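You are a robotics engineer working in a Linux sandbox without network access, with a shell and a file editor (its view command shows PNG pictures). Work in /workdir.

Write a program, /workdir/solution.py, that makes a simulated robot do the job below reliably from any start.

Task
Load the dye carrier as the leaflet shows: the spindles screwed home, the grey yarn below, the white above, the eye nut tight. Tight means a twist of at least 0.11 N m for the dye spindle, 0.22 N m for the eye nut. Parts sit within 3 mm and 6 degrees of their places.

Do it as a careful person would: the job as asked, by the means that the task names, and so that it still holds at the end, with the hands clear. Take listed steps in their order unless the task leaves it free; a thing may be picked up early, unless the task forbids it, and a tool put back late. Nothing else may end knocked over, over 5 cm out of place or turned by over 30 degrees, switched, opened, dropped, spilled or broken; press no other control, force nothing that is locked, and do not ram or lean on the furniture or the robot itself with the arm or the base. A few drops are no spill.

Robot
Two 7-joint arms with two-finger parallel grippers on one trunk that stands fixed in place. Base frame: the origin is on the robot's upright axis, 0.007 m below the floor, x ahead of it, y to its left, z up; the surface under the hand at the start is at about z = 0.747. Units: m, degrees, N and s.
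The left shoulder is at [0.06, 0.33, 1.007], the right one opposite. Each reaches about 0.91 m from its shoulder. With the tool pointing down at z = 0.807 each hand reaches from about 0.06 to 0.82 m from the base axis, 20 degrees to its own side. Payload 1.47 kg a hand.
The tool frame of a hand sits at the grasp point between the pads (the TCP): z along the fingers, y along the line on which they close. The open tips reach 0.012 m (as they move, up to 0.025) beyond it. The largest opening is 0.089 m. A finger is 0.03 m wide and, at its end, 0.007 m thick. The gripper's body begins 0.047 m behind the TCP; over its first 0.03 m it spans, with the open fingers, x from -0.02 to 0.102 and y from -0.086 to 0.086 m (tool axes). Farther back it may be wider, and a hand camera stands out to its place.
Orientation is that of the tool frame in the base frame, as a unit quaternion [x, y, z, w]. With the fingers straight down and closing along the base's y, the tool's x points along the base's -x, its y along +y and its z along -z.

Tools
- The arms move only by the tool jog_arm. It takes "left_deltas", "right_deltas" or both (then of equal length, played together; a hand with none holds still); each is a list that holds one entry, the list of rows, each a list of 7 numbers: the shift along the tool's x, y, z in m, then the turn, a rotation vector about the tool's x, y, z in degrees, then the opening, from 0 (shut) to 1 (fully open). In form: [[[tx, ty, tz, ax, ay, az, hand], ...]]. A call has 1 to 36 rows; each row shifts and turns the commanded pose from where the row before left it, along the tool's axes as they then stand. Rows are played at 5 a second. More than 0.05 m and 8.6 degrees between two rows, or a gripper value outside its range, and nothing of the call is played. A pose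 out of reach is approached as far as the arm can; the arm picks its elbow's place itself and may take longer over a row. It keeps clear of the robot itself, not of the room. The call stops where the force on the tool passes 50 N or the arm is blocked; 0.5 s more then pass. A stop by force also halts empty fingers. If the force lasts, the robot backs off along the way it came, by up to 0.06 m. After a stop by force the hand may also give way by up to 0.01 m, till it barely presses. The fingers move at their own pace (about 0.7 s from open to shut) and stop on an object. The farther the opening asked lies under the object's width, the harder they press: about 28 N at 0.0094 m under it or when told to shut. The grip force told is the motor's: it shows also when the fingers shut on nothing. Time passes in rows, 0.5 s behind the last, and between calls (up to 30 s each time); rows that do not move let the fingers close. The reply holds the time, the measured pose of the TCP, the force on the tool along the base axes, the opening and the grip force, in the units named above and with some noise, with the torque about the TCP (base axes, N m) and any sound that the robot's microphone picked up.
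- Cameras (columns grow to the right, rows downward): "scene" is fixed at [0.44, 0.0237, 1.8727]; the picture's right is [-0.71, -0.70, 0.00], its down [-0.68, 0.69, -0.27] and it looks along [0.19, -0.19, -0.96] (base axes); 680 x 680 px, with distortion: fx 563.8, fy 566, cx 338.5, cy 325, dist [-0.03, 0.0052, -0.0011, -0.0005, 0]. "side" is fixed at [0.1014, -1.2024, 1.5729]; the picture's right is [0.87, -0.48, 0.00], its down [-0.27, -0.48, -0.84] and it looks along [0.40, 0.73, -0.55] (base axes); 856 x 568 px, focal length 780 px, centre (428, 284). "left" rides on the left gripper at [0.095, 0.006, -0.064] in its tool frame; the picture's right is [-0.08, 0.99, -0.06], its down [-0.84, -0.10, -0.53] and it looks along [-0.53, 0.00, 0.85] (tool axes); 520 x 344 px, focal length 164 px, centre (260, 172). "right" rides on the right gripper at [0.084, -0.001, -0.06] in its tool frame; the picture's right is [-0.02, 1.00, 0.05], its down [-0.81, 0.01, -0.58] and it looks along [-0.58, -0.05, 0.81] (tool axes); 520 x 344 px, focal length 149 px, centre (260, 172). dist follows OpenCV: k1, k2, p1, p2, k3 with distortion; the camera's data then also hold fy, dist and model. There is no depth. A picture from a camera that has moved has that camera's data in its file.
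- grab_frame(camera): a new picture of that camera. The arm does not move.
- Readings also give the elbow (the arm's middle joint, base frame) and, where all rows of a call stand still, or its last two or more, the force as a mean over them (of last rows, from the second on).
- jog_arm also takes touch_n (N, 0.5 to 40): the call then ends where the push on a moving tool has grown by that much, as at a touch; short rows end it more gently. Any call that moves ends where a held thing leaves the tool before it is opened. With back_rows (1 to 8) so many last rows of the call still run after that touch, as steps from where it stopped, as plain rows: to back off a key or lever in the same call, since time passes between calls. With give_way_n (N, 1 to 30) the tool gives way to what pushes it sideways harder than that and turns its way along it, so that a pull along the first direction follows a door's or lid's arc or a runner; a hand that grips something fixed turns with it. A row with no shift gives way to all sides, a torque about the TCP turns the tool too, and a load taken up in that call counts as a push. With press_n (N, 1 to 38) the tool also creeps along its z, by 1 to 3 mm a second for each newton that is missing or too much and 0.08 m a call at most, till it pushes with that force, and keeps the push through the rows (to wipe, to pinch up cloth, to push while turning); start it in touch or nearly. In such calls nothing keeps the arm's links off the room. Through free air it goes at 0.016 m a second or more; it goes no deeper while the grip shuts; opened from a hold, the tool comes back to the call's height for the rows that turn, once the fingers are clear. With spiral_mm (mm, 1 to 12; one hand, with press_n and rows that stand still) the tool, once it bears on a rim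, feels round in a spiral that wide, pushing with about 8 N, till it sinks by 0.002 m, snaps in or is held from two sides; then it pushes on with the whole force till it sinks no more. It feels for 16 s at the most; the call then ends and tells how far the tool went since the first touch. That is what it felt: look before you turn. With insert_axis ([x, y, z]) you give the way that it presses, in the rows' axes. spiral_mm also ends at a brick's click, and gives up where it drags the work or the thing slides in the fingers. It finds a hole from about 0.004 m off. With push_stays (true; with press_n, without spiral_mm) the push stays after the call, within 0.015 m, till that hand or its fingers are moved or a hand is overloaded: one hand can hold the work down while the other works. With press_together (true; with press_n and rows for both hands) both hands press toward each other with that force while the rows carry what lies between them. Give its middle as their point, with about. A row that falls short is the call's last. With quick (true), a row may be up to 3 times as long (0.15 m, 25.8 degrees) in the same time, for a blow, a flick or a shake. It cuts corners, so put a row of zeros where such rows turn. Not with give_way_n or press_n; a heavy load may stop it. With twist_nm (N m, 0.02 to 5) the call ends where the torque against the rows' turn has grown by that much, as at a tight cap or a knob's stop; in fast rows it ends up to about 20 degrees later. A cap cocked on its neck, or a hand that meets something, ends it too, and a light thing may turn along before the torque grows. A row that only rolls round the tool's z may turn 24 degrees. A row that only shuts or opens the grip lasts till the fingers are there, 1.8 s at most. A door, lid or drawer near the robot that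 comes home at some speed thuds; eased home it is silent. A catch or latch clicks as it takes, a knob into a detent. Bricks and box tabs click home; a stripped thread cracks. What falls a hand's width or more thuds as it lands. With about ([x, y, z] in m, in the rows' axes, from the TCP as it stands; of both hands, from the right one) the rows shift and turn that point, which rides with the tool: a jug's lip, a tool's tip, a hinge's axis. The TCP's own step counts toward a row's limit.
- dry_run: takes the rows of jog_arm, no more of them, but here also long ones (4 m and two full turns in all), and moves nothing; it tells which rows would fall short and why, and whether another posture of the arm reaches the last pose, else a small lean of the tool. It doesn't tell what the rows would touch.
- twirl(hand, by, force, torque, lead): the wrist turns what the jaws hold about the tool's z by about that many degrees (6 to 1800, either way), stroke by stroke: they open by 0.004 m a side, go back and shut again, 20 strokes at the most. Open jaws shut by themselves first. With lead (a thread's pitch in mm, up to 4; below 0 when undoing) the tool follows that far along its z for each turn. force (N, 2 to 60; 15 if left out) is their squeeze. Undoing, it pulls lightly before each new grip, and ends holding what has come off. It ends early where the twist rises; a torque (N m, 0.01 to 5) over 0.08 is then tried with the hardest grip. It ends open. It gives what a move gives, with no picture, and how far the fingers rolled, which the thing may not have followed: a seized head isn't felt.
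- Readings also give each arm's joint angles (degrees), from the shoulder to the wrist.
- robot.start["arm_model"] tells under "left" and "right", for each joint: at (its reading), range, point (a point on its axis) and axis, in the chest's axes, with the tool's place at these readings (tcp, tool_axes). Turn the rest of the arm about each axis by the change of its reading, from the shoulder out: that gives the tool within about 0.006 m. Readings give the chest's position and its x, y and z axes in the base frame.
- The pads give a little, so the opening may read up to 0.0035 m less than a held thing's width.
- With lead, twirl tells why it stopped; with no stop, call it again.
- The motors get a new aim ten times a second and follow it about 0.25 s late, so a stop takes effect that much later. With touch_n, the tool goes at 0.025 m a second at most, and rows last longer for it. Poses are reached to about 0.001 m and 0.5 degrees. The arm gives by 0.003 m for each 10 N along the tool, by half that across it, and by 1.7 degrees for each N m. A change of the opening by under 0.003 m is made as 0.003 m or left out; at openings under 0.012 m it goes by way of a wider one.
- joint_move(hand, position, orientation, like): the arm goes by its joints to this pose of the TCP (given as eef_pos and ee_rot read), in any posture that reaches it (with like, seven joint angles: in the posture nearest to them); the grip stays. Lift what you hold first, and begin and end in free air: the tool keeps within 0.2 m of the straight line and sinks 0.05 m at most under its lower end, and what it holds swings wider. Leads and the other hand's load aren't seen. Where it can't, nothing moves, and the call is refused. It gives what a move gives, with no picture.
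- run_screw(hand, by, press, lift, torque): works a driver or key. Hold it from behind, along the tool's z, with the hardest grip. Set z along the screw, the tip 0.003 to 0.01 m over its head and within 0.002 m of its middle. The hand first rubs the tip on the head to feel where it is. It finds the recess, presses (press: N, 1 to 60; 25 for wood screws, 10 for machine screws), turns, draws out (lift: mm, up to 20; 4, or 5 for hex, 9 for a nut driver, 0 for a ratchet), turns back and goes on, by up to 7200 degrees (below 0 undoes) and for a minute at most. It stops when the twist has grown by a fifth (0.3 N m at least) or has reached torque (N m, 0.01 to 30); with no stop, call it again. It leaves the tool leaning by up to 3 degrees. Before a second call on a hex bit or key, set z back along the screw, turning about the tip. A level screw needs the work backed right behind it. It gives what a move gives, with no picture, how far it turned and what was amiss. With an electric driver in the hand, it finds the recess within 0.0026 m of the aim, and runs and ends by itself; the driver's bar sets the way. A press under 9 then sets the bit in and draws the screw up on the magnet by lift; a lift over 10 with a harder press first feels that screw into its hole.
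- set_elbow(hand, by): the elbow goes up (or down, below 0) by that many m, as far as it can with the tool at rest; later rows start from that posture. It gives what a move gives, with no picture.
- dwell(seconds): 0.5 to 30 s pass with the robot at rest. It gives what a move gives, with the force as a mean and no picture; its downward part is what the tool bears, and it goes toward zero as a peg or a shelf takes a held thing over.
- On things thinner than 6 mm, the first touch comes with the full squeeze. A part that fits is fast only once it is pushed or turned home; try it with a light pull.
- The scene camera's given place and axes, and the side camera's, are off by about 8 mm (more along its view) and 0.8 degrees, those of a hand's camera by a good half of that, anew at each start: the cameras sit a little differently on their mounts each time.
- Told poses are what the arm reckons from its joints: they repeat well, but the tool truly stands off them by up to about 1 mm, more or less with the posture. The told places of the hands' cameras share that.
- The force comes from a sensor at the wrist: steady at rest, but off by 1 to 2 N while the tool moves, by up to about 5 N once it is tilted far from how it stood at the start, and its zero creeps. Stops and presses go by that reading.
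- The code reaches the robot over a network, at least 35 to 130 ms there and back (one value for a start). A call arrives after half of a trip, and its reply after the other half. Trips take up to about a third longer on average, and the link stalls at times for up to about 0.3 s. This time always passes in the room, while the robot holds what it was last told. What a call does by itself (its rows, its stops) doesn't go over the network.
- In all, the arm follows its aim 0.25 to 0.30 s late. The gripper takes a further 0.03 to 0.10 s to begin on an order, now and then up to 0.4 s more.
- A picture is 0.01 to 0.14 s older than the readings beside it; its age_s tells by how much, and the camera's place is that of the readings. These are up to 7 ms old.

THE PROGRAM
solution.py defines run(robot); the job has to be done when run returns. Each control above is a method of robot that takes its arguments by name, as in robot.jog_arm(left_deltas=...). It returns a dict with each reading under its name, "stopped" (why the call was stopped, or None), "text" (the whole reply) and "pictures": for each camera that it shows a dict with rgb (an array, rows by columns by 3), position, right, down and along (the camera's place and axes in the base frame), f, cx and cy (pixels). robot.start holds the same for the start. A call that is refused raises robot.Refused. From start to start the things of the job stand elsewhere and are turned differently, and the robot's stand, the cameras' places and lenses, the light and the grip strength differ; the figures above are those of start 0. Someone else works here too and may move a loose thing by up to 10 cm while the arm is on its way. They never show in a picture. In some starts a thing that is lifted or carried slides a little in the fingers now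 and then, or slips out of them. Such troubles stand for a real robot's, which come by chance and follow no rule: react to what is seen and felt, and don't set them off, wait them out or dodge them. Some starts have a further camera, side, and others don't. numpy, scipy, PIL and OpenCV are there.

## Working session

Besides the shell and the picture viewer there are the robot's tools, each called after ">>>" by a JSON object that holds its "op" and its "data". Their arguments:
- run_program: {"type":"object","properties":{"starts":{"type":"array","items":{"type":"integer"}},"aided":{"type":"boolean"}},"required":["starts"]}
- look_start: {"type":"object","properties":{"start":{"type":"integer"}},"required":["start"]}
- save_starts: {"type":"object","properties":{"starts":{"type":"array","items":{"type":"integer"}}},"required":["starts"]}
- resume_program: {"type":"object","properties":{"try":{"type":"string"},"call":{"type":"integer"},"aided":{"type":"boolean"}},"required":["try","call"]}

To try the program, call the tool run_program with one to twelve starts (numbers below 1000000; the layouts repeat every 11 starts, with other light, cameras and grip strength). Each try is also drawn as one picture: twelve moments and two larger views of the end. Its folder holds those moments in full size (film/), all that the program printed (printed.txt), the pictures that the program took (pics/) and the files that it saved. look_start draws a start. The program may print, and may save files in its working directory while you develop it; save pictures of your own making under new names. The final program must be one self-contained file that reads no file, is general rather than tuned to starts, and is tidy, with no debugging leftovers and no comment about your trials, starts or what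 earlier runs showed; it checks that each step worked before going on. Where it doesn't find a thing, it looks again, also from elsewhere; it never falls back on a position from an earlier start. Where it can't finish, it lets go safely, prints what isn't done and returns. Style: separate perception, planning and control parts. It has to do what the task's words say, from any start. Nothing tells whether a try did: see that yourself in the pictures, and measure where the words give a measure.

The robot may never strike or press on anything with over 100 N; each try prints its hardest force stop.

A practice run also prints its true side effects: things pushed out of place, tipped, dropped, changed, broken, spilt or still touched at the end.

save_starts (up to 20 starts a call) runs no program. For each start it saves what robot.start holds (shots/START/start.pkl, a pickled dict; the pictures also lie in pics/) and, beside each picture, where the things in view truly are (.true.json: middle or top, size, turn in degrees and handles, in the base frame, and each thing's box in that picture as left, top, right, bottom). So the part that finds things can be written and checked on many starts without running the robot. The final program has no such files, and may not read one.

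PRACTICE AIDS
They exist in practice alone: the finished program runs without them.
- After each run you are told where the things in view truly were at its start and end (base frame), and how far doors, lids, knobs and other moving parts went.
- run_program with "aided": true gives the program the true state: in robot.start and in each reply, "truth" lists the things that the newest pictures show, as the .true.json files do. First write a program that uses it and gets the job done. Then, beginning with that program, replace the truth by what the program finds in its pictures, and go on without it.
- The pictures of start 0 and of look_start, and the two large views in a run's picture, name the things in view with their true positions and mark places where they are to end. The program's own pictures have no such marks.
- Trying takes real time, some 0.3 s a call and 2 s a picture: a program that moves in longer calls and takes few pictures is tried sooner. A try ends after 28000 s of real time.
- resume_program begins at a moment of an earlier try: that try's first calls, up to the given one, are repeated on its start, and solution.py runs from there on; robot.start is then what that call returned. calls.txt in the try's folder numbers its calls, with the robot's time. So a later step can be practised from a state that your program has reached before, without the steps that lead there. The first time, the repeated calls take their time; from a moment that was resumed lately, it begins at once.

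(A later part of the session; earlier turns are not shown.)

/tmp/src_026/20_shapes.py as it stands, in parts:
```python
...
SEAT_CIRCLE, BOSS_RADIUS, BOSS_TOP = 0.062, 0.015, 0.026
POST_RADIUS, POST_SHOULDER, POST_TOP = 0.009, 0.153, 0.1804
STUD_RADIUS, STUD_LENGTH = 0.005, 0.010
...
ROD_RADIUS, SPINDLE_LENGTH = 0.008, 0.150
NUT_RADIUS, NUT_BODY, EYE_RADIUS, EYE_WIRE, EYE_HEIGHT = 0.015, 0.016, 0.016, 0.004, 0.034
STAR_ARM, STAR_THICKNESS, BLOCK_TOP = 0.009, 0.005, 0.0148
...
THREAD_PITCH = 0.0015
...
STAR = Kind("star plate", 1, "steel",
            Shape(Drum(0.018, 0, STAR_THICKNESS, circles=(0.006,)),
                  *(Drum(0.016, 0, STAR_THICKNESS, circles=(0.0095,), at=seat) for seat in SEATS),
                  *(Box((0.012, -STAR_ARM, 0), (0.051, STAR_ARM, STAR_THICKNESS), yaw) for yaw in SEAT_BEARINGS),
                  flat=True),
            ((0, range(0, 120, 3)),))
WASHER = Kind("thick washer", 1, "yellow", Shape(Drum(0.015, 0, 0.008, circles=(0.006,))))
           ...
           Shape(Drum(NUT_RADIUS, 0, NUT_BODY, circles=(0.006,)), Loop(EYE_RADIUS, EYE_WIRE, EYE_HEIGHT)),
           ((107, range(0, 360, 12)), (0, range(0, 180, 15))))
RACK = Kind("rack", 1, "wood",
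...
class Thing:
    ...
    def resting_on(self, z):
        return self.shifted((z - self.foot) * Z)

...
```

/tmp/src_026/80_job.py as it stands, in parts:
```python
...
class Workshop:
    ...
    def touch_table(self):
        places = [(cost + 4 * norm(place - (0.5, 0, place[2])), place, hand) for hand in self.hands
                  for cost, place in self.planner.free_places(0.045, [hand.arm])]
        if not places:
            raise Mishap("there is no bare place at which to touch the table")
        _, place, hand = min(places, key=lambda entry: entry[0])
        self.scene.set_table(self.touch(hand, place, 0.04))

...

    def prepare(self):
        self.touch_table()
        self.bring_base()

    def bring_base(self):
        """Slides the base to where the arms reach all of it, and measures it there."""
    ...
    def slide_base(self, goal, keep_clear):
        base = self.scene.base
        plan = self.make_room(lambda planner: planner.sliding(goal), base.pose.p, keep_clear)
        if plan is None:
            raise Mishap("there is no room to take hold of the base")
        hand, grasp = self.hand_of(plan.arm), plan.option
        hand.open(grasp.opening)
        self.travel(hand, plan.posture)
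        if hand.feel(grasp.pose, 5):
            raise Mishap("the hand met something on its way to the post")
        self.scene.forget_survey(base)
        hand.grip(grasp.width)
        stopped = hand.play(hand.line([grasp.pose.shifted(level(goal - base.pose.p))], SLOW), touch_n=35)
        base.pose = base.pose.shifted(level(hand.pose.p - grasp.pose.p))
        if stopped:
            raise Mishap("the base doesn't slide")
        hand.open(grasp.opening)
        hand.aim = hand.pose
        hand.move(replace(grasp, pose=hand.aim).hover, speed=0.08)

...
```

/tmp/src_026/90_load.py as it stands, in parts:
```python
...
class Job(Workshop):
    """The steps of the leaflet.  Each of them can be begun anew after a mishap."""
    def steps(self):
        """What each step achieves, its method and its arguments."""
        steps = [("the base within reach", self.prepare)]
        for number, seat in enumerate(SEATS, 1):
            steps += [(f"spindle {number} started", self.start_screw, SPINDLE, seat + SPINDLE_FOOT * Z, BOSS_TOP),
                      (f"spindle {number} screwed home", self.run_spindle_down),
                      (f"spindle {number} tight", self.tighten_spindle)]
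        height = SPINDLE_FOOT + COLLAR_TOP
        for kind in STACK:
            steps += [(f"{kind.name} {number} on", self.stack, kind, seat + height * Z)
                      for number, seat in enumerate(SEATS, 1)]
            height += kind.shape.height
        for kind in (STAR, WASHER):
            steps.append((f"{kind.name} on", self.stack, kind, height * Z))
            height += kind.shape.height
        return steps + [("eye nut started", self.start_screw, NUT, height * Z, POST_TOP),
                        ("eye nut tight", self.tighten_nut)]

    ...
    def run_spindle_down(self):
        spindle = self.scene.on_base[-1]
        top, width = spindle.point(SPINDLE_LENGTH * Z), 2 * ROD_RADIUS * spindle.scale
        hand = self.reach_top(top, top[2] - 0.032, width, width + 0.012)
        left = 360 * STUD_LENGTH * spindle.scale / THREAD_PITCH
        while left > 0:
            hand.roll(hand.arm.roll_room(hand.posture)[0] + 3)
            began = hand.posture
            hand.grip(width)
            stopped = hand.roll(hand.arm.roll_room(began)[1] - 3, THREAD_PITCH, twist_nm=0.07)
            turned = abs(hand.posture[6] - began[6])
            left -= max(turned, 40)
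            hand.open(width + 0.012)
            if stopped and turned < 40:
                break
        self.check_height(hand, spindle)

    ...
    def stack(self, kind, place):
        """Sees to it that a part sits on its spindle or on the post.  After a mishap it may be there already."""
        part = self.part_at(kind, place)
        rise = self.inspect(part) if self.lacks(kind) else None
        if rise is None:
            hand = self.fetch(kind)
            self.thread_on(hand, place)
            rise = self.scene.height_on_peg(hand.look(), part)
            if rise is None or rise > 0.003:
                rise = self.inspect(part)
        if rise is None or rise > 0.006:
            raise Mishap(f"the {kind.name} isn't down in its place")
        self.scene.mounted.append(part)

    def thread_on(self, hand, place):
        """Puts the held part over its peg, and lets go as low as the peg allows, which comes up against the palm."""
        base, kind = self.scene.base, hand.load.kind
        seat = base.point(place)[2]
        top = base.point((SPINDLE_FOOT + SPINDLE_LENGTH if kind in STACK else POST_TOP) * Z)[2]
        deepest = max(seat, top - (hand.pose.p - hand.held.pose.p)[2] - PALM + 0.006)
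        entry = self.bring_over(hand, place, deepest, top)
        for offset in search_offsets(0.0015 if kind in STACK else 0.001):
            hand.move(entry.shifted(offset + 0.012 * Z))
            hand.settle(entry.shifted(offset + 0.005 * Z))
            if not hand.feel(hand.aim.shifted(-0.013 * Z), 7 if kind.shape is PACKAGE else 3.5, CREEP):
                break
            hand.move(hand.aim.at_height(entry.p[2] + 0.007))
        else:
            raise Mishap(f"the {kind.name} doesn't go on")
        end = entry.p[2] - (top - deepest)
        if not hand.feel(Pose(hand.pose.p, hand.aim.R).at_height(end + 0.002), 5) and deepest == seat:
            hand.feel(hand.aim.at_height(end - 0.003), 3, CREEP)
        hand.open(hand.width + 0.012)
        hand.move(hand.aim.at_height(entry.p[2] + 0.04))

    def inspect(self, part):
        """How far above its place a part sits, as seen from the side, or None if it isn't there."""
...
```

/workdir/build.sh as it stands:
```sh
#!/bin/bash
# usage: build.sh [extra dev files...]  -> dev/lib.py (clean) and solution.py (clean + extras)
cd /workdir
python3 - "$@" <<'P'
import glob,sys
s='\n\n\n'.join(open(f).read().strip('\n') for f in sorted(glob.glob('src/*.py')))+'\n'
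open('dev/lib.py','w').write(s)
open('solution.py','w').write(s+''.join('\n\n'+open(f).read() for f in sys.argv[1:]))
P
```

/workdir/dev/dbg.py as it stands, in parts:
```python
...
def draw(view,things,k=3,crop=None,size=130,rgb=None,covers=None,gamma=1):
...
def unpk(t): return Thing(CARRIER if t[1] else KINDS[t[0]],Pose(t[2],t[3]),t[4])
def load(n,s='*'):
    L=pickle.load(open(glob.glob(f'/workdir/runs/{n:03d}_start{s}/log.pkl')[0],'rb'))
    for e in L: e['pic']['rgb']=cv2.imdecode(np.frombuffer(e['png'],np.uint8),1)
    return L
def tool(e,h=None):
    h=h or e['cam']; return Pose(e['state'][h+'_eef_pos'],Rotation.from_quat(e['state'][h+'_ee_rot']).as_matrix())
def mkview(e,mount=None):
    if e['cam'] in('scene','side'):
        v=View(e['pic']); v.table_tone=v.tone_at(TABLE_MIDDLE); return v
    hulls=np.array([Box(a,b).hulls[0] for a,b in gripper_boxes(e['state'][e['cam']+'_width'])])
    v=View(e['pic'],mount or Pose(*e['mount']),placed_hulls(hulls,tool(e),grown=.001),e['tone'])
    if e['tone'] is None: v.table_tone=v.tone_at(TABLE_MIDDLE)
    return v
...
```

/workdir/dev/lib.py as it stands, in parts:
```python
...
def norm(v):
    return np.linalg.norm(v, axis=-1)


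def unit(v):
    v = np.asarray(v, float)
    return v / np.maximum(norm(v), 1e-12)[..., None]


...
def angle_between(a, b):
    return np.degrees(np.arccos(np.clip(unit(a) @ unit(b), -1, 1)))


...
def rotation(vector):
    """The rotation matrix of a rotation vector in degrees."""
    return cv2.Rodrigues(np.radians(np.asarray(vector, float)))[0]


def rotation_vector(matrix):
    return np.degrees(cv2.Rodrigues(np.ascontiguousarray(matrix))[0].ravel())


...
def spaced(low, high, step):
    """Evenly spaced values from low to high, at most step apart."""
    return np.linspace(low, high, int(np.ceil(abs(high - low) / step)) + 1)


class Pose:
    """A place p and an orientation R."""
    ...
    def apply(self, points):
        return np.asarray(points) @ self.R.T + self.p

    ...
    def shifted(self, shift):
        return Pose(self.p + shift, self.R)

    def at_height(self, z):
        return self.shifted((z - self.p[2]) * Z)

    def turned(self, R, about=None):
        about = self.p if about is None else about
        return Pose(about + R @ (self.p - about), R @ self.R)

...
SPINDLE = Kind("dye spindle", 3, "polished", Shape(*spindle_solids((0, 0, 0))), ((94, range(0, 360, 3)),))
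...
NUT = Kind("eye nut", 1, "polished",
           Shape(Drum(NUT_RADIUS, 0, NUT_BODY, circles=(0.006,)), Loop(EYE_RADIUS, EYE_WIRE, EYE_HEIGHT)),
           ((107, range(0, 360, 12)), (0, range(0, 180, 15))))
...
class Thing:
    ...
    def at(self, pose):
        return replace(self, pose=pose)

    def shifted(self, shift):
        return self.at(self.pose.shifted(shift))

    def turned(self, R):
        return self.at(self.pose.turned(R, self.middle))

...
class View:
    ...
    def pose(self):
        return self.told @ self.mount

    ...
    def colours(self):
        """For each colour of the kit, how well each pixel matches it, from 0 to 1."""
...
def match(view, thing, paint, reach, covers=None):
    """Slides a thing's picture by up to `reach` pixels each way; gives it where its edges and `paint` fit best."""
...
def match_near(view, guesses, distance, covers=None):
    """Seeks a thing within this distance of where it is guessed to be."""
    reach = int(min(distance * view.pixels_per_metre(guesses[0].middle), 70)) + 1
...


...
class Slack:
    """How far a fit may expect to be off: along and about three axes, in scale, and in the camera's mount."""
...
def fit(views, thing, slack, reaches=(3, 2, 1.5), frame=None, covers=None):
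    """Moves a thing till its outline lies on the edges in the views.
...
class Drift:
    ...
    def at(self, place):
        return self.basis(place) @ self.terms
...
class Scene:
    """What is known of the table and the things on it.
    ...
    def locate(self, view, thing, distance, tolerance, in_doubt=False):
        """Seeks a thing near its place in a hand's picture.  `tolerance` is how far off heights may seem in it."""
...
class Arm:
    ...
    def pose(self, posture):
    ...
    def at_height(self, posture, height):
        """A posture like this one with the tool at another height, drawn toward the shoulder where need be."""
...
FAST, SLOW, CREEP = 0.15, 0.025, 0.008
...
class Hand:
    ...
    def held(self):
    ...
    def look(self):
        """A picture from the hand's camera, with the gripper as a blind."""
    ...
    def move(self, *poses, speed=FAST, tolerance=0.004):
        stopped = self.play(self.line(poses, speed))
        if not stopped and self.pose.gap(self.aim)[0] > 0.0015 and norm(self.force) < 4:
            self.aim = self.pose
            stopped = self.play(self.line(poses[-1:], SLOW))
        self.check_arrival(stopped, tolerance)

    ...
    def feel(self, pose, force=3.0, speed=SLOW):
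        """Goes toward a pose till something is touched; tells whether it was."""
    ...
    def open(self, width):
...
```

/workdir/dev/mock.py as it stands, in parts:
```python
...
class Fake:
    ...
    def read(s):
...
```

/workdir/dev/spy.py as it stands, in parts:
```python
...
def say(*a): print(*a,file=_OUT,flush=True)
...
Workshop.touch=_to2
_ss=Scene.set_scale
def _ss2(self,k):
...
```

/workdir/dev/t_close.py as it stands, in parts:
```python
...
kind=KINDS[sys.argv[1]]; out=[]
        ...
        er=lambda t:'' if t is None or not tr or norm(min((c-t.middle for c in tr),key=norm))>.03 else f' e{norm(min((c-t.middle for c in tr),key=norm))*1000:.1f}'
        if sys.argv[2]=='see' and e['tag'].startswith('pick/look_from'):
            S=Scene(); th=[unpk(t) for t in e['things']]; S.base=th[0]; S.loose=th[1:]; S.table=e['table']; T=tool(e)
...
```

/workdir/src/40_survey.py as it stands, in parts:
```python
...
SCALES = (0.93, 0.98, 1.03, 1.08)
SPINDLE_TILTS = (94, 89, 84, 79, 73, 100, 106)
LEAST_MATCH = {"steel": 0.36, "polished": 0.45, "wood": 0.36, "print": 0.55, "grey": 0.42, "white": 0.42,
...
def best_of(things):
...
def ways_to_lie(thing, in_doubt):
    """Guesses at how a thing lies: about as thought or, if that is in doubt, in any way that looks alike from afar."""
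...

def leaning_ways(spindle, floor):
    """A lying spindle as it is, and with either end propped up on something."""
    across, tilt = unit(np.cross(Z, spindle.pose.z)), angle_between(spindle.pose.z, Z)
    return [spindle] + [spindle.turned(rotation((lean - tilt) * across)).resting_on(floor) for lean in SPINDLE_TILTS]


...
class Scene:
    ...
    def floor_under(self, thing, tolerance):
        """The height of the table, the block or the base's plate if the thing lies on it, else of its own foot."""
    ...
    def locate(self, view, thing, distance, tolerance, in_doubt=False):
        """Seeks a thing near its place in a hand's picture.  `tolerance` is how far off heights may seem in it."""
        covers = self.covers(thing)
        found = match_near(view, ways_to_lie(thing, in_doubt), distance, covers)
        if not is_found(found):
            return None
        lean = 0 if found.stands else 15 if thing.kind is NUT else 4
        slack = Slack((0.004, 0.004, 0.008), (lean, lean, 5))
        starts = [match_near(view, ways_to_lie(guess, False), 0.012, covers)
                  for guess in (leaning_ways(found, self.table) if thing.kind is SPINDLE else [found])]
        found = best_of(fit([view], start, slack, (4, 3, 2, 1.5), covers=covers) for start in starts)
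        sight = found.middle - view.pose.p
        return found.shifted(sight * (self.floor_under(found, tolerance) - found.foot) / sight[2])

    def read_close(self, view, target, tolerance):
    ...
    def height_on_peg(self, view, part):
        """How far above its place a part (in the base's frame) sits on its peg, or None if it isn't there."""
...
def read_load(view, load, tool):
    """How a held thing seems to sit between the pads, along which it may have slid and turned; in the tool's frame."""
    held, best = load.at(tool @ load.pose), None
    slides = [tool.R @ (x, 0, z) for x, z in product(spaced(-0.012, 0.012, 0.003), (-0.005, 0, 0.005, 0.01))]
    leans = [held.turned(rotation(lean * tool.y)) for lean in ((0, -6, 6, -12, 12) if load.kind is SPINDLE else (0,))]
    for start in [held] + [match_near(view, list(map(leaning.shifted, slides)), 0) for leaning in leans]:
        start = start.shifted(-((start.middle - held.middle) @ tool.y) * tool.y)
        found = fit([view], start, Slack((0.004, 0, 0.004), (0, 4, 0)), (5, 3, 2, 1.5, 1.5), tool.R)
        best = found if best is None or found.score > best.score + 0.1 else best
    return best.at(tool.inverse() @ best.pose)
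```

```bash
cd /workdir && cat > /tmp/a.py <<'E'
exec(open('/workdir/dev/dbg.py').read())
L=load(26,14); ims=[]
e=L[29]; v=mkview(e); S=Scene(); th=[unpk(t) for t in e['things']]; S.base=th[0]; S.loose=th[1:]; S.table=e['table']; T=tool(e)
t=min(th,key=lambda t:norm(t.middle-T.apply((0,0,.095)))); b=S.locate(v,t,.02,.005,True); print(b.middle,b.foot-S.table,[x for x in e['truth'] if 'spindle' in x['name']])
ims.append(draw(v,[b],k=3,rgb=e['pic']['rgb'])[250:,600:1000])
e=L[30]; v=mkview(e); l=unpk(e['load']); T=tool(e); held=l.at(T@l.pose); c=[x for x in e['truth'] if 'spindle' in x['name']][0]; print(c)
slides = [T.R @ (x, 0, z) for x, z in product(spaced(-0.012, 0.012, 0.003), (-0.005, 0, 0.005, 0.01))]
for lean in(-12,-6,0,6,12):
    s=match_near(v,list(map(held.turned(rotation(lean*T.y)).shifted,slides)),0); f=fit([v],s,Slack((0.004, 0, 0.004), (0, 4, 0)), (5, 3, 2, 1.5, 1.5), T.R)
    print(lean,s.score,(s.middle-held.middle)@T.R,f.score,(f.middle-held.middle)@T.R,rotation_vector(f.pose.R@held.pose.R.T)@T.y)
    if abs(lean)==12: ims.append(draw(v,[f],k=3,rgb=e['pic']['rgb'])[250:,600:1000])
cv2.imwrite('v/a.png',np.hstack(ims)[...,::-1])
E
python3 /tmp/a.py
```

```text
[0.6251 0.2725 0.7638] 0.0 [{'name': 'dye spindle', 'centre': [0.624, 0.269, 0.759], 'size': [0.031, 0.031, 0.144], 'yaw': -5.0, 'tilt': 83, 'foot_top_z': [0.728, 0.789]}]
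{'name': 'dye spindle', 'centre': [0.458, -0.193, 0.968], 'size': [0.031, 0.031, 0.144], 'yaw': 78.0, 'tilt': 7, 'foot_top_z': [0.894, 1.042]}
-12 0.6569828391075134 [112.0263  -3.2014 -71.7375] 0.0 [112.0263  -3.2014 -71.7375] -11.999999999999924
-6 0.7291234731674194 [110.8802  -2.4616 -68.9217] 0.0 [110.8802  -2.4616 -68.9217] -5.999999999999903
0 0.7507691979408264 [106.6884  -3.0788 -71.6581] 0.0 [106.6884  -3.0788 -71.6581] 0.0
6 0.6427322626113892 [ 95.7833  -2.9989 -68.0548] 0.0 [ 95.7833  -2.9989 -68.0548] 6.000000000000026
12 0.5974459052085876 [100.6361  -2.3142 -72.0632] 0.0 [100.6361  -2.3142 -72.0632] 11.999999999999988
```

View /workdir/v/a.png

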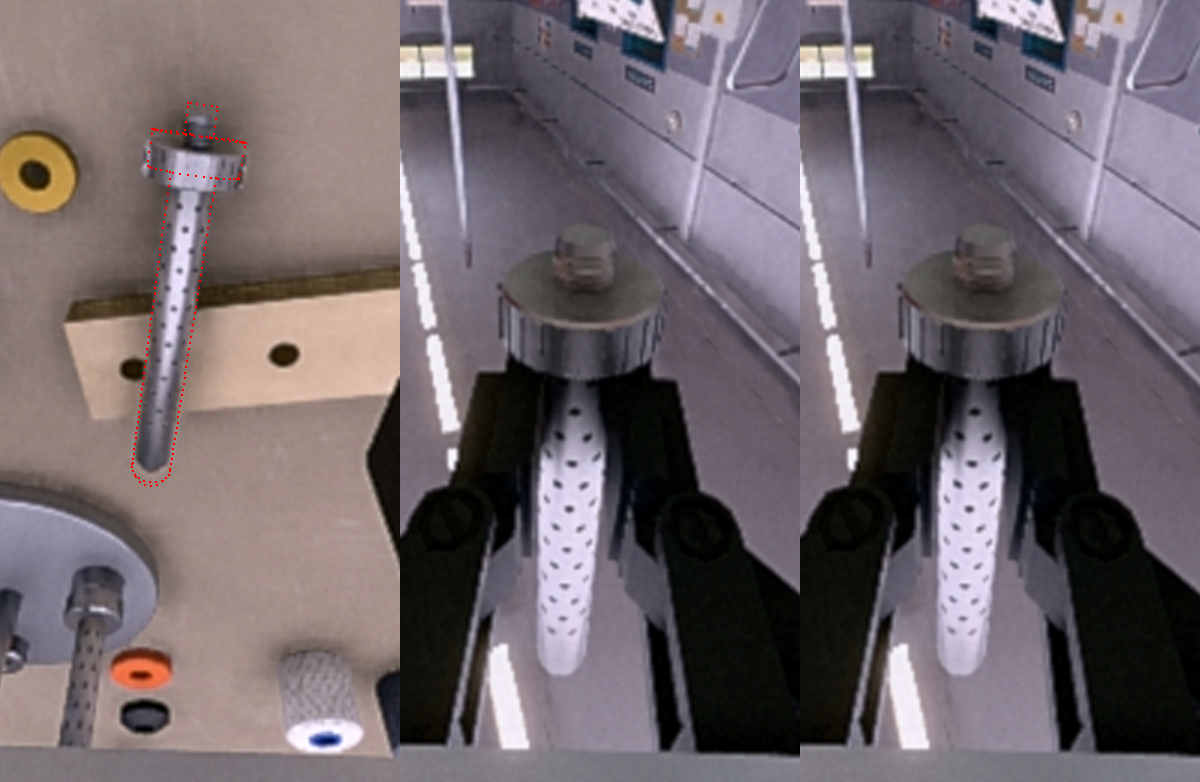

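```bash
cd /workdir && python3 - <<'E'
from dev.sub import sub
sub('src/40_survey.py',("(94, 89, 84, 79, 73, 100, 106)","(74, 78, 82, 85, 88, 91, 94, 97, 101, 106)"),
("""        slack = Slack((0.004, 0.004, 0.008), (lean, lean, 5))
        starts = [match_near(view, ways_to_lie(guess, False), 0.012, covers)
                  for guess in (leaning_ways(found, self.table) if thing.kind is SPINDLE else [found])]
        found = best_of(fit([view], start, slack, (4, 3, 2, 1.5), covers=covers) for start in starts)
        sight = found.middle - view.pose.p
        return found.shifted(sight * (self.floor_under(found, tolerance) - found.foot) / sight[2])
""","""
        def refined(guess):
            guess = match_near(view, ways_to_lie(guess, False), 0.012, covers)
            guess = fit([view], guess, Slack((0.004, 0.004, 0.008), (lean, lean, 5)), (4, 3, 2, 1.5), covers=covers)
            sight = guess.middle - view.pose.p
            return guess.shifted(sight * (self.floor_under(guess, tolerance) - guess.foot) / sight[2])

        return max(map(refined, leaning_ways(found, self.table) if thing.kind is SPINDLE else [found]),
                   key=lambda guess: fit([view], guess, Slack(), (1.5,), covers=covers).score)
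"""),
("""    for start in [held] + [match_near(view, list(map(leaning.shifted, slides)), 0) for leaning in leans]:
""","""    paint = view.colours[load.kind.colour]
    starts = [max(map(lean.shifted, slides), key=lambda guess: match(view, guess, paint, 1).score) for lean in leans]
    for start in (held, *starts):
"""))
sub('dev/t_close.py',("e['tag'].startswith('pick/look_from')","'pick' in e['tag'] and not e['load']"))
E
./build.sh; export OMP_NUM_THREADS=1; (python3 dev/t_close.py "dye spindle" see; python3 dev/t_close.py "eye nut" see; python3 dev/t_close.py "eye nut" load; python3 dev/t_close.py "sealing cone" see ) & python3 dev/t_close.py "dye spindle" load;python3 dev/t_close.py "star plate" see; wait
```

```text
['dye spindle', 'see'] 0.3s [0/2 0.66 -> 0.76 d3 tilt85>84] | 0.74 | 0.89 | 0.89 | 0.74 | 0.77 | 0.76 e2.4 | [0/27 0.78 e6.2 -> 0.78 e4.6 d3 tilt97>96] | [0/28 0.80 e6.5 -> 0.68 e3.8 d12 tilt97>91] | 0.78 e5.8 | [0/31 0.64 e4.3 -> 0.72 e2.9 d4 tilt95>95] | [0/32 0.63 e4.1 -> 0.61 e1.3 d5 tilt95>93] | [0/33 0.65 e4.5 -> 0.71 e2.4 d8 tilt96>92] | [0/34 0.62 e4.0 -> 0.67 e2.0 d6 tilt96>92] | 0.75 | 0.85 | 0.81 | 0.52 | 0.94 | 0.86 e1.6 | [3/21 0.61 -> 0.72 d8 tilt96>91] | 0.81 | 0.93 | 0.93 e1.5 | 0.70 e6.0 | 0.72 e0.5 | [6/19 0.41 -> 0.53 d4 tilt91>93] | 0.63 | 0.67 | 0.85 e1.0 | 0.82 e1.0 | [8/17 0.77 -> 0.70 d4 tilt88>90] | [8/21 0.50 -> 0.74 d23 tilt104>96] | 0.88 e1.8 | 0.76 | 0.87 | 0.79 | 0.78 | 0.84 | [12/20 0.75 -> 0.88 d2 tilt88>88] | [12/25 0.79 e4.0 -> 0.83 e1.0 d6 tilt92>89] | 0.71 | [14/20 0.65 -> 0.83 d9 tilt96>93] | 0.83 | 0.81 e0.7 | [14/29 0.71 e8.7 -> 0.68 e9.5 d10 tilt90>97] | 0.76 e1.5 | 0.85 e1.3 | 0.94 e1.1
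['eye nut', 'see'] 0.1s 0.85 | [5/74 0.80 -> 0.86 d4 tilt101>103] | 0.79 | [14/99 0.47 -> 0.50 d2 tilt101>102]
['eye nut', 'load'] 0.1s 0.95 | 0.72 | 0.85 | 0.87 | 0.80 | 0.76 | 0.86 | 0.78
['sealing cone', 'see'] 0.1s 0.79 e1.3 | 0.80 e1.4 | 0.80 e1.9 | 0.79 e1.2 | 0.77 e0.9 | 0.90 e0.5 | 0.77 e1.1 | 0.80 e0.5 | 0.81 e0.8 | 0.81 e0.8 | 0.77 e1.1 | 0.79 e0.6 | 0.77 e1.5 | 0.79 e1.6 | 0.81 e0.5 | 0.79 e0.6 | 0.79 e0.5
['dye spindle', 'load'] 0.5s 0.89 | 0.91 | 0.81 | 0.90 | 0.78 | 0.91 | [1/21 0.79 -> 0.91 d3 tilt0>2] | 0.77 | 0.84 | 0.88 | 0.85 | 0.71 | [3/18 0.68 e3.9 -> 0.86 e7.7 d6 tilt5>7] | 0.83 e4.3 | [3/22 0.67 -> 0.87 d10 tilt4>1] | 0.81 | 0.81 | 0.89 | 0.86 | 0.88 | 0.91 e2.9 | 0.90 e1.7 | 0.79 e3.6 | 0.82 e4.2 | [6/20 0.42 -> 0.68 d5 tilt1>2] | 0.79 | 0.71 | 0.86 | 0.82 e2.4 | 0.90 e1.1 | 0.74 | 0.83 | [8/22 0.39 -> 0.60 d20 tilt0>6] | 0.82 e2.4 | 0.89 e1.4 | 0.90 | 0.89 | 0.88 | 0.90 | 0.75 | 0.93 | 0.90 | 0.89 | 0.83 | 0.83 | 0.85 e1.3 | 0.86 e1.1 | 0.83 e2.2 | 0.83 | 0.93 | 0.90 | 0.89 | 0.92 | 0.88 | [14/30 0.56 e9.6 -> 0.80 e1.8 d13 tilt2>7] | 0.81 e1.5 | 0.91 e1.1 | 0.89 e1.4 | 0.89 e2.0 | 0.85 e1.4 | 0.85 e2.6
['star plate', 'see'] 0.1s 0.89 e14.1 | 0.96 e16.0 | 0.98 e15.6 | 0.86 e15.5 | 0.90 e14.9 | 0.84 e14.7 | 0.85 e15.5
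```

```bash
cd /workdir && python3 - <<'E'
from dev.sub import sub
sub('src/40_survey.py',
("""        def refined(guess):
""","""        def refined(guess, freedom):
            slack = Slack((0.004, 0.004, 0.008 * freedom), (lean * freedom, lean * freedom, 5))
"""),
("""            guess = fit([view], guess, Slack((0.004, 0.004, 0.008), (lean, lean, 5)), (4, 3, 2, 1.5), covers=covers)
""","""            guess = fit([view], guess, slack, (4, 3, 2, 1.5), covers=covers)
"""),
("""        return max(map(refined, leaning_ways(found, self.table) if thing.kind is SPINDLE else [found]),
                   key=lambda guess: fit([view], guess, Slack(), (1.5,), covers=covers).score)
""","""        leaning = [refined(guess, 0.02) for guess in leaning_ways(found, self.table)] if thing.kind is SPINDLE else []
        return max([refined(found, 1), *leaning],
                   key=lambda guess: fit([view], guess, Slack(), (1.5,), covers=covers).score)
"""),
("A lying spindle as it is, and with either end propped up on something.","A spindle lying flat, and with either end propped up on something."),
("return [spindle] + [spindle.turned(","return [spindle.turned("))
E
./build.sh; export OMP_NUM_THREADS=1; python3 dev/t_close.py "dye spindle" see
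cat > /tmp/a.py <<'E'
exec(open('/workdir/dev/dbg.py').read())
ims=[]
for n,s in((26,14),(26,12),(25,5)):
  for i,e in enumerate(load(n,s)):
    if e['cam']=='scene': continue
    S=Scene(); th=[unpk(t) for t in e['things']]; S.base=th[0]; S.loose=th[1:]; S.table=e['table']; T=tool(e)
    t=min(th,key=lambda t:norm(t.middle-T.apply((0,0,.095))))
    if 'pick' in e['tag'] and t.kind is NUT: v=mkview(e); b=S.locate(v,t,.02,.005,True)
    elif e['tag']=='fetch/pass_over/look' and e['load'][0]=='eye nut': v=mkview(e); b=read_load(v,unpk(e['load']),T); b=b.at(T@b.pose)
    else: continue
    print(n,s,i,b.score); ims.append(draw(v,[b],k=3,crop=b.middle,size=120,rgb=e['pic']['rgb'],gamma=.7))
ims+=[ims[0]*0]*(8-len(ims)); cv2.imwrite('v/a.png',np.vstack([np.hstack(ims[:4]),np.hstack(ims[4:8])])[...,::-1])
E
python3 /tmp/a.py
```

```text
['dye spindle', 'see'] 0.3s [0/2 0.66 -> 0.74 d2 tilt85>85] | 0.72 | 0.85 | 0.89 | 0.75 | 0.77 | [0/26 0.76 e2.4 -> 0.76 e1.1 d3 tilt95>94] | [0/27 0.78 e6.2 -> 0.76 e1.8 d8 tilt97>94] | [0/28 0.80 e6.5 -> 0.76 e1.4 d9 tilt97>94] | [0/29 0.79 e6.6 -> 0.76 e1.6 d9 tilt97>94] | [0/31 0.64 e4.3 -> 0.62 e3.1 d4 tilt95>94] | [0/32 0.63 e4.1 -> 0.69 e1.5 d4 tilt95>94] | [0/33 0.65 e4.5 -> 0.72 e1.2 d5 tilt96>94] | [0/34 0.62 e4.0 -> 0.67 e3.0 d6 tilt96>91] | 0.75 | 0.82 | [1/20 0.79 -> 0.74 d4 tilt92>91] | 0.53 | [3/13 0.92 -> 0.93 d3 tilt93>91] | [3/17 0.86 e1.4 -> 0.86 e3.4 d3 tilt93>91] | [3/21 0.61 -> 0.64 d8 tilt96>97] | 0.75 | 0.93 | 0.93 e1.5 | 0.70 e6.0 | 0.72 e0.6 | [6/19 0.41 -> 0.55 d4 tilt91>93] | 0.63 | 0.68 | 0.85 e1.0 | 0.79 e1.2 | [8/17 0.77 -> 0.67 d2 tilt88>88] | [8/21 0.50 -> 0.74 d23 tilt104>96] | 0.88 e2.0 | 0.76 | 0.88 | 0.79 | [12/3 0.78 -> 0.74 d3 tilt93>91] | 0.83 | [12/20 0.75 -> 0.87 d2 tilt88>88] | [12/25 0.79 e4.0 -> 0.84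 e1.5 d6 tilt92>88] | 0.71 | [14/20 0.65 -> 0.83 d9 tilt96>93] | 0.82 | 0.81 e0.8 | [14/29 0.71 e8.7 -> 0.87 e0.6 d12 tilt90>82] | 0.75 e1.7 | 0.84 e1.2 | 0.94 e1.1
26 14 79 0.5420051217079163
26 14 99 0.4961596727371216
26 14 100 0.7569240927696228
26 12 96 0.7941614985466003
26 12 97 0.8477503657341003
25 5 74 0.857154369354248
```

View /workdir/v/a.png

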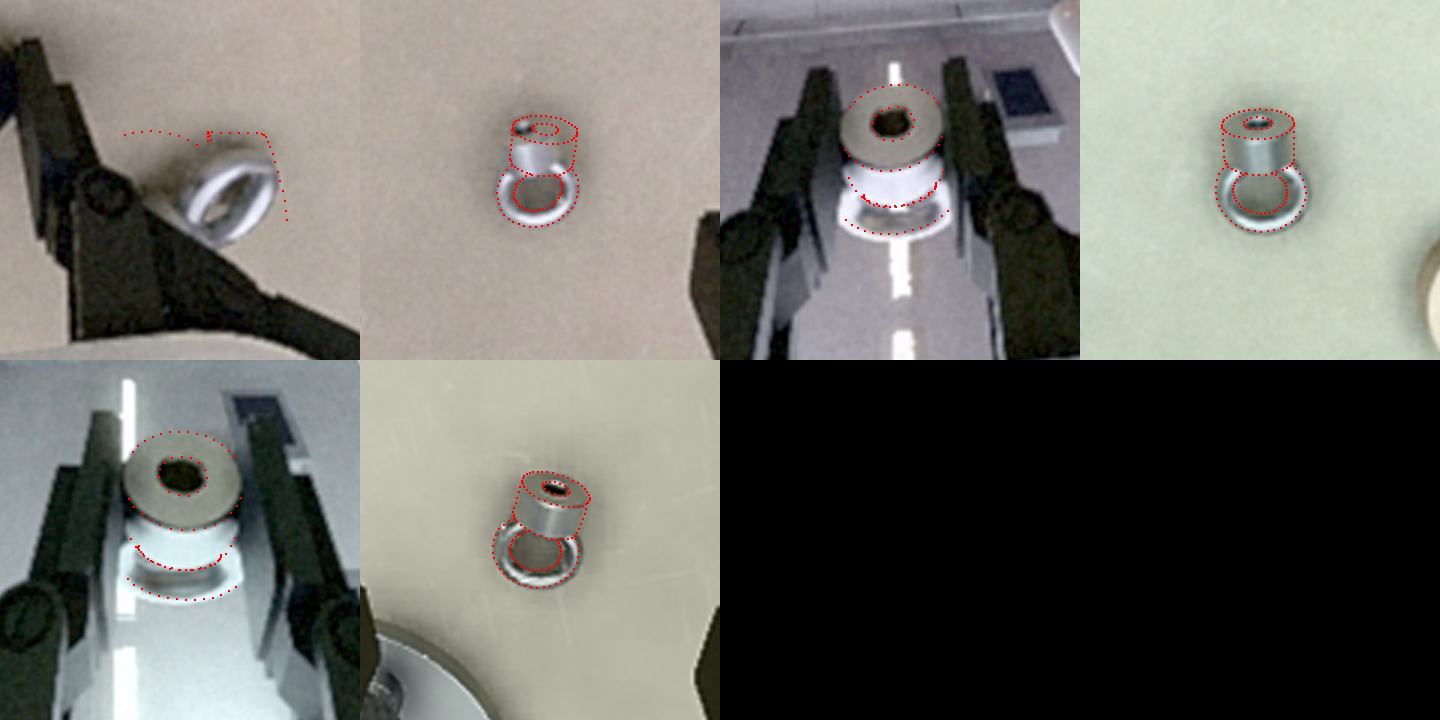

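```bash
cd /workdir && for d in runs/025_* runs/026_*; do echo $d $(stat -c %y $d/ck/0.pkl | cut -c12-19) $(stat -c %y $d/log.pkl | cut -c12-19) $(stat -c %y $d/film.png | cut -c12-19) $(wc -l < $d/calls.txt); done; ./tr 26 12 905 971 | cut -c1-150 | awk 'NR<14 || NR>42'
```

```text
runs/025_start0 14:23:09 14:32:32 00:00:00 392
runs/025_start1 14:22:41 14:30:06 00:00:00 255
runs/025_start10 14:23:34 14:26:18 00:00:00 92
runs/025_start2 14:23:10 14:27:41 00:00:00 148
runs/025_start3 14:23:11 14:45:39 00:00:00 763
runs/025_start5 14:22:41 14:53:09 00:00:00 832
runs/025_start6 14:23:38 14:43:23 00:00:00 730
runs/025_start7 14:22:42 14:27:28 00:00:00 161
runs/025_start8 14:22:37 14:27:38 00:00:00 217
runs/025_start9 14:23:05 14:38:49 00:00:00 590
runs/026_start12 15:56:30 16:37:47 00:00:00 1053
runs/026_start14 15:56:30 16:30:36 00:00:00 926
runs/026_start19 15:56:30 16:04:55 00:00:00 275
905 1498.2 l travel/swing/joint_move 0.5447 0.0294 0.9971 F 0.4 -0.7 -1.9 w 0.0084 q7 158.9 
906 PIC 99 left start_screw/bring_over/look
   LOAD eye nut d [0.2, -0.0, 0.4] rot 0.3 sc=0.78 TRUE [0.0, 0.0, 0.0]
   BASE True  m=[0.544, 0.0285, 0.8321] yaw=-2.5  s=0.9424 sc=0.82 moved [-0.2, -0.7, 0.0]
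907 1499.4 l start_screw/move 0.5441 0.0282 0.977 F 0.3 -1.1 -1.5 w 0.0084 q7 158.9 
908 1500.2 l start_screw/settle/move 0.5442 0.028 0.9672 F 0.5 -0.4 -1.6 w 0.0084 q7 158.9 
909 1502.0 l start_screw/feel 0.5442 0.0282 0.9627 F -0.2 -0.9 -1.3 w 0.0084 q7 158.9  ST 6: TOUCH
910 1510.2 l start_screw/turn 0.5445 0.0289 0.9557 F -1.0 0.0 2.5 w 0.0084 q7 -130.6 
911 1512.1 l start_screw/is_held_fast 0.5445 0.0289 0.9557 F -0.1 -0.7 -1.1 w 0.0084 q7 -130.3  ST 6: TOUCH
CHECKPOINT 911 step 25 tighten_nut 
912 1513.3 l tighten_nut/reach_top/open 0.5445 0.0289 0.9557 F 0.1 -0.7 -0.1 w 0.048 q7 -130.3 
913 1514.2 l tighten_nut/reach_top/move 0.5446 0.0289 0.9558 F 0.2 -0.6 0.1 w 0.048 q7 -130.3 
914 1516.4 l tighten_nut/roll 0.5443 0.0286 0.9554 F 0.4 -1.0 -0.3 w 0.048 q7 42.4 
944 1577.4 l tighten_nut/wrench/turn 0.544 0.029 0.9508 F 0.2 -0.7 -0.2 w 0.0084 q7 -26.1 
945 1578.2 l tighten_nut/wrench/turn 0.544 0.029 0.9508 F 0.0 -0.9 -0.2 w 0.0084 q7 -27.3 
946 1579.1 l tighten_nut/wrench/turn 0.544 0.029 0.9508 F 0.1 -0.7 0.0 w 0.0084 q7 -28.0 
947 1580.0 l tighten_nut/wrench/turn 0.544 0.029 0.9507 F -0.2 -0.9 0.0 w 0.0084 q7 -29.1 
948 1580.8 l tighten_nut/wrench/turn 0.544 0.029 0.9507 F -0.2 -1.0 -0.3 w 0.0084 q7 -29.8 
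949 1581.6 l tighten_nut/wrench/turn 0.544 0.029 0.9507 F -0.1 -0.6 -0.4 w 0.0084 q7 -30.7 
950 1582.5 l tighten_nut/wrench/turn 0.544 0.029 0.9507 F -0.4 -0.4 0.2 w 0.0084 q7 -31.8 
951 1583.3 l tighten_nut/wrench/turn 0.544 0.029 0.9507 F -0.1 -0.8 0.2 w 0.0084 q7 -32.7 
952 1584.1 l tighten_nut/wrench/turn 0.544 0.029 0.9507 F 0.4 -1.3 -0.1 w 0.0084 q7 -33.5 
953 1584.9 l tighten_nut/wrench/turn 0.544 0.029 0.9507 F 0.4 -1.2 -0.4 w 0.0084 q7 -34.6 
954 1585.8 l tighten_nut/wrench/turn 0.544 0.029 0.9507 F 0.1 -1.0 -0.2 w 0.0084 q7 -35.6 
955 1586.6 l tighten_nut/wrench/turn 0.544 0.029 0.9507 F 0.3 -0.9 -0.1 w 0.0084 q7 -36.3 
956 1587.4 l tighten_nut/wrench/turn 0.544 0.029 0.9507 F 0.5 -1.3 -0.3 w 0.0084 q7 -37.3 
957 1588.5 r tighten_nut/wrench 0.0926 -0.7043 1.0584 F -0.1 -1.2 1.3 w 0.0484 q7 0.9 
958 1589.3 l tighten_nut/wrench/turn 0.544 0.029 0.9507 F -0.1 -0.3 -0.1 w 0.0084 q7 -38.5 
959 1590.4 r tighten_nut/wrench 0.0926 -0.7043 1.0584 F 0.0 -1.2 1.1 w 0.0484 q7 0.9 
960 1591.3 l tighten_nut/wrench/turn 0.544 0.029 0.9507 F -0.1 -0.5 0.2 w 0.0084 q7 -39.1 
961 1592.4 r tighten_nut/wrench 0.0926 -0.7043 1.0584 F -0.2 -1.1 1.1 w 0.0484 q7 0.9 
962 1593.2 l tighten_nut/wrench/turn 0.544 0.029 0.9507 F 0.5 -0.7 0.0 w 0.0084 q7 -40.1 
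963 1594.3 r tighten_nut/wrench 0.0926 -0.7043 1.0584 F 0.0 -1.1 1.1 w 0.0484 q7 0.9 
964 1595.2 l tighten_nut/wrench/turn 0.544 0.029 0.9507 F 0.1 -0.8 -0.2 w 0.0084 q7 -41.1 
965 1596.2 r tighten_nut/wrench 0.0926 -0.7043 1.0584 F -0.3 -0.9 1.1 w 0.0484 q7 0.9 
966 1597.5 l tighten_nut/open 0.544 0.029 0.9507 F 0.4 -0.7 -0.4 w 0.048 q7 -41.8 
967 1598.5 l tighten_nut/check_height/move 0.544 0.0286 0.9985 F 0.1 -0.5 -0.5 w 0.048 q7 -42.4 
968 1599.7 l _to2/touch/open 0.5442 0.0287 0.9987 F 0.3 -0.3 -0.3 w 0.0 q7 -42.4 
969 1600.6 l _to2/touch/move 0.5443 0.0286 0.9922 F 0.2 -0.9 -0.2 w 0.0 q7 -42.3 
970 1603.1 l _to2/touch/feel 0.5442 0.0288 0.9811 F 0.1 -0.8 0.5 w 0.0 q7 -42.2  ST 10: TOUCH
971 1604.3 l _to2/touch/move 0.5438 0.0286 1.0417 F 0.1 -0.6 -0.5 w 0.0 q7 -42.7 
   TOUCH [0.544, 0.0285, 0.9535] rise 3.3
MISHAP the eye nut stands 3 mm too high
CHECKPOINT 971 mishap
```

```bash
cd /workdir && for s in 12 14; do ./t 26 $s | grep -E "tighten_nut/(wrench/turn|roll)|wrench/grip" | tail -62| awk '{printf "%s:%s/%s ", substr($4,length($4)-3),$19,$15}'; echo; echo; done; ./t 26 12 | grep -E "tighten_spindle/wrench/turn" | awk '{printf "%s:%s/%s ", $1,$19,$15}'
```

```text
s_on:-145.4/0.18 s_on:-57.1/0.12 s_on:-42.9/0.04 roll:42.4/-0.01 roll:-130.6/0.0 roll:42.1/0.0 roll:-130.3/-0.02 roll:42.4/0.01 roll:-130.7/0.04 roll:42.3/0.0 roll:-130.2/0.03 roll:42.2/-0.01 roll:-130.7/-0.03 roll:42.2/0.0 roll:-130.4/-0.03 roll:42.1/0.0 roll:-24.8/-0.12 s_on:-24.4/-0.01 turn:-25.1/0.12 turn:-26.1/0.15 turn:-27.3/0.15 turn:-28.0/0.16 turn:-29.1/0.17 turn:-29.8/0.19 turn:-30.7/0.21 turn:-31.8/0.23 turn:-32.7/0.24 turn:-33.5/0.2 turn:-34.6/0.19 turn:-35.6/0.29 turn:-36.3/0.28 turn:-37.3/0.35 turn:-38.5/0.38 turn:-39.1/0.4 turn:-40.1/0.36 turn:-41.1/0.41 roll:-58.6/0.69 s_on:-59.0/0.7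 turn:-59.5/0.77 roll:-57.0/0.29 s_on:-57.3/0.19 turn:-57.4/0.49 roll:-57.3/0.33 s_on:-57.4/0.25 turn:-57.8/0.7 

s_on:-132.2/-0.13 s_on:-53.5/0.03 s_on:-53.4/-0.02 s_on:47.1/0.0 roll:40.5/-0.01 roll:-138.3/-0.01 roll:40.7/-0.01 roll:-138.3/0.02 roll:40.7/-0.01 roll:-138.1/0.0 roll:41.1/-0.02 roll:-138.7/-0.01 roll:40.7/-0.02 roll:-138.2/-0.04 roll:41.0/-0.01 roll:-82.5/-0.21 s_on:-82.6/-0.02 turn:-82.9/0.17 turn:-84.1/0.18 turn:-85.0/0.15 turn:-86.1/0.21 turn:-86.9/0.19 turn:-87.8/0.21 turn:-89.0/0.2 turn:-89.9/0.25 turn:-91.0/0.15 turn:-91.7/0.31 turn:-92.8/0.23 turn:-93.8/0.37 turn:-94.5/0.39 turn:-95.7/0.32 turn:-96.5/0.38 turn:-97.5/0.49 turn:-98.3/0.47 

160:-144.4/0.27 161:-143.4/0.25 162:-142.3/0.2 163:-141.5/0.23 164:-140.7/0.36 165:-139.8/0.35 166:-138.9/0.36 167:-138.2/0.28 168:-137.4/0.28 169:-136.6/0.3 170:-135.8/0.5 254:-57.2/0.23 255:-57.3/0.23 256:-57.3/0.27 257:-57.3/0.31 258:-57.2/0.3 259:-57.1/0.33 260:-57.0/0.34 261:-56.8/0.35 263:-56.8/0.39 348:-44.0/0.22 350:-44.7/0.24 
```

```bash
cd /workdir && python3 - <<'E'
from dev.sub import sub
sub('src/20_shapes.py',("0.009, 0.153, 0.1804","0.009, 0.1535, 0.1804"),("0.004, 0.034","0.004, 0.0352"))
sub('src/40_survey.py',("""def leaning_ways(spindle, floor):
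    \"\"\"A spindle lying flat, and with either end propped up on something.\"\"\"
    across, tilt = unit(np.cross(Z, spindle.pose.z)), angle_between(spindle.pose.z, Z)
    return [spindle.turned(rotation((lean - tilt) * across)).resting_on(floor) for lean in SPINDLE_TILTS]
""","""def look_alikes(thing, floor):
    \"\"\"Ways to lie that a first match can't tell apart: a spindle with an end propped up, the nut a little turned.\"\"\"
    if thing.kind is SPINDLE:
        across, tilt = unit(np.cross(Z, thing.pose.z)), angle_between(thing.pose.z, Z)
        return [thing.turned(rotation((lean - tilt) * across)).resting_on(floor) for lean in SPINDLE_TILTS]
    return [thing.turned(rotation(turn * Z)) for turn in range(-32, 33, 8)] if thing.kind is NUT else []
"""),("""        leaning = [refined(guess, 0.02) for guess in leaning_ways(found, self.table)] if thing.kind is SPINDLE else []
        return max([refined(found, 1), *leaning],
""","""        return max([refined(found, 1), *(refined(guess, 0.02) for guess in look_alikes(found, self.table))],
"""))
sub('src/20_shapes.py',("((107, range","((103, range"))
sub('src/80_job.py',("""    def prepare(self):
        self.touch_table()
        self.bring_base()

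""",""),(", SLOW), touch_n=35)",", SLOW))"))
sub('src/90_load.py',("""[("the base within reach", self.prepare)]""","""[("the table's height felt", self.touch_table), ("the base within reach", self.bring_base)]"""),
("""        for kind in (STAR, WASHER):
""","""        height = POST_SHOULDER
        for kind in (STAR, WASHER):
"""),
("""        left = 360 * STUD_LENGTH * spindle.scale / THREAD_PITCH
        while left > 0:
""","""        left, stops = 360 * STUD_LENGTH * spindle.scale / THREAD_PITCH, 0
        while left > 0 and stops < 2:
"""),
("""            left -= max(turned, 40)
            hand.open(width + 0.012)
            if stopped and turned < 40:
                break
""","""            left -= max(turned, 40)
            stops = stops + 1 if stopped and turned < 40 else 0
            hand.open(width + 0.012)
"""),
("""            self.thread_on(hand, place)
            rise = self.scene.height_on_peg(hand.look(), part)
            if rise is None or rise > 0.003:
                rise = self.inspect(part)
        if rise is None or rise > 0.006:
""","""            seated = self.thread_on(hand, place)
            rise = self.scene.height_on_peg(hand.look(), part)
            if rise is not None and seated:
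                rise = 0
            if rise is None or rise > 0.005:
                rise = self.inspect(part)
        if rise is None or rise > 0.009:
"""),
("""lets go as low as the peg allows, which comes up against the palm.\"\"\"""","""lets go as low as the peg allows, which comes up against the palm.

        Tells whether the part was felt to touch down in its place.
        \"\"\""""),
("""        if not hand.feel(Pose(hand.pose.p, hand.aim.R).at_height(end + 0.002), 5) and deepest == seat:
            hand.feel(hand.aim.at_height(end - 0.003), 3, CREEP)
        hand.open(hand.width + 0.012)
        hand.move(hand.aim.at_height(entry.p[2] + 0.04))
""","""        touched = hand.feel(Pose(hand.pose.p, hand.aim.R).at_height(end + 0.002), 5)
        if not touched and deepest == seat:
            touched = hand.feel(hand.aim.at_height(end - 0.003), 3, CREEP)
        seated = touched and hand.held.foot < seat + 0.0025
        hand.open(hand.width + 0.012)
        hand.move(hand.aim.at_height(entry.p[2] + 0.04))
        return seated
"""))
sub('dev/spy.py',("_ss=Scene.set_scale","""_th=Job.thread_on
def _th2(self,*a):
    r=_th(self,*a); say('   SEATED',r); return r
Job.thread_on=_th2
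_ss=Scene.set_scale"""))
E
./build.sh;  python3 dev/t_close.py "eye nut" see; (python3 dev/t_survey.py 0 2 & python3 dev/t_survey.py 1 2; wait) | cut -c1-200
```

```text
['eye nut', 'see'] 0.3s [3/75 0.83 -> 0.83 d9 tilt105>103] | 0.78 | [12/96 0.78 -> 0.75 d3 tilt104>103] | [14/99 0.51 -> 0.67 d13 tilt103>103]
r0 13s sp 0.63/0.32 nut 0.80/0.48  
r1 14s sp 0.66/0.36 nut 0.75/0.37  
r2 14s sp 0.68/0.38 nut 0.74/0.48  
r3 14s sp 0.70/0.37 nut 0.77/0.43  
r5 14s sp 0.63/0.33 nut 0.84/0.39  
r4 17s sp 0.67/0.55 nut 0.78/0.37  
r7 13s sp 0.64/0.46 nut 0.74/0.45  
r6 14s sp 0.69/0.54 nut 0.72/0.45  
r9 12s sp 0.63/0.28 nut 0.74/0.42  
r8 11s sp 0.63/0.48 nut 0.78/0.43   MISS:sealing cone(0.60,0.09)
r10 15s sp 0.68/0.47 nut 0.76/0.54  
```

```bash
cd /workdir && ./go 'MAX_MISHAPS=10' && awk 'length>120{print FILENAME":"FNR}' src/*
```

```text
(no output)
```

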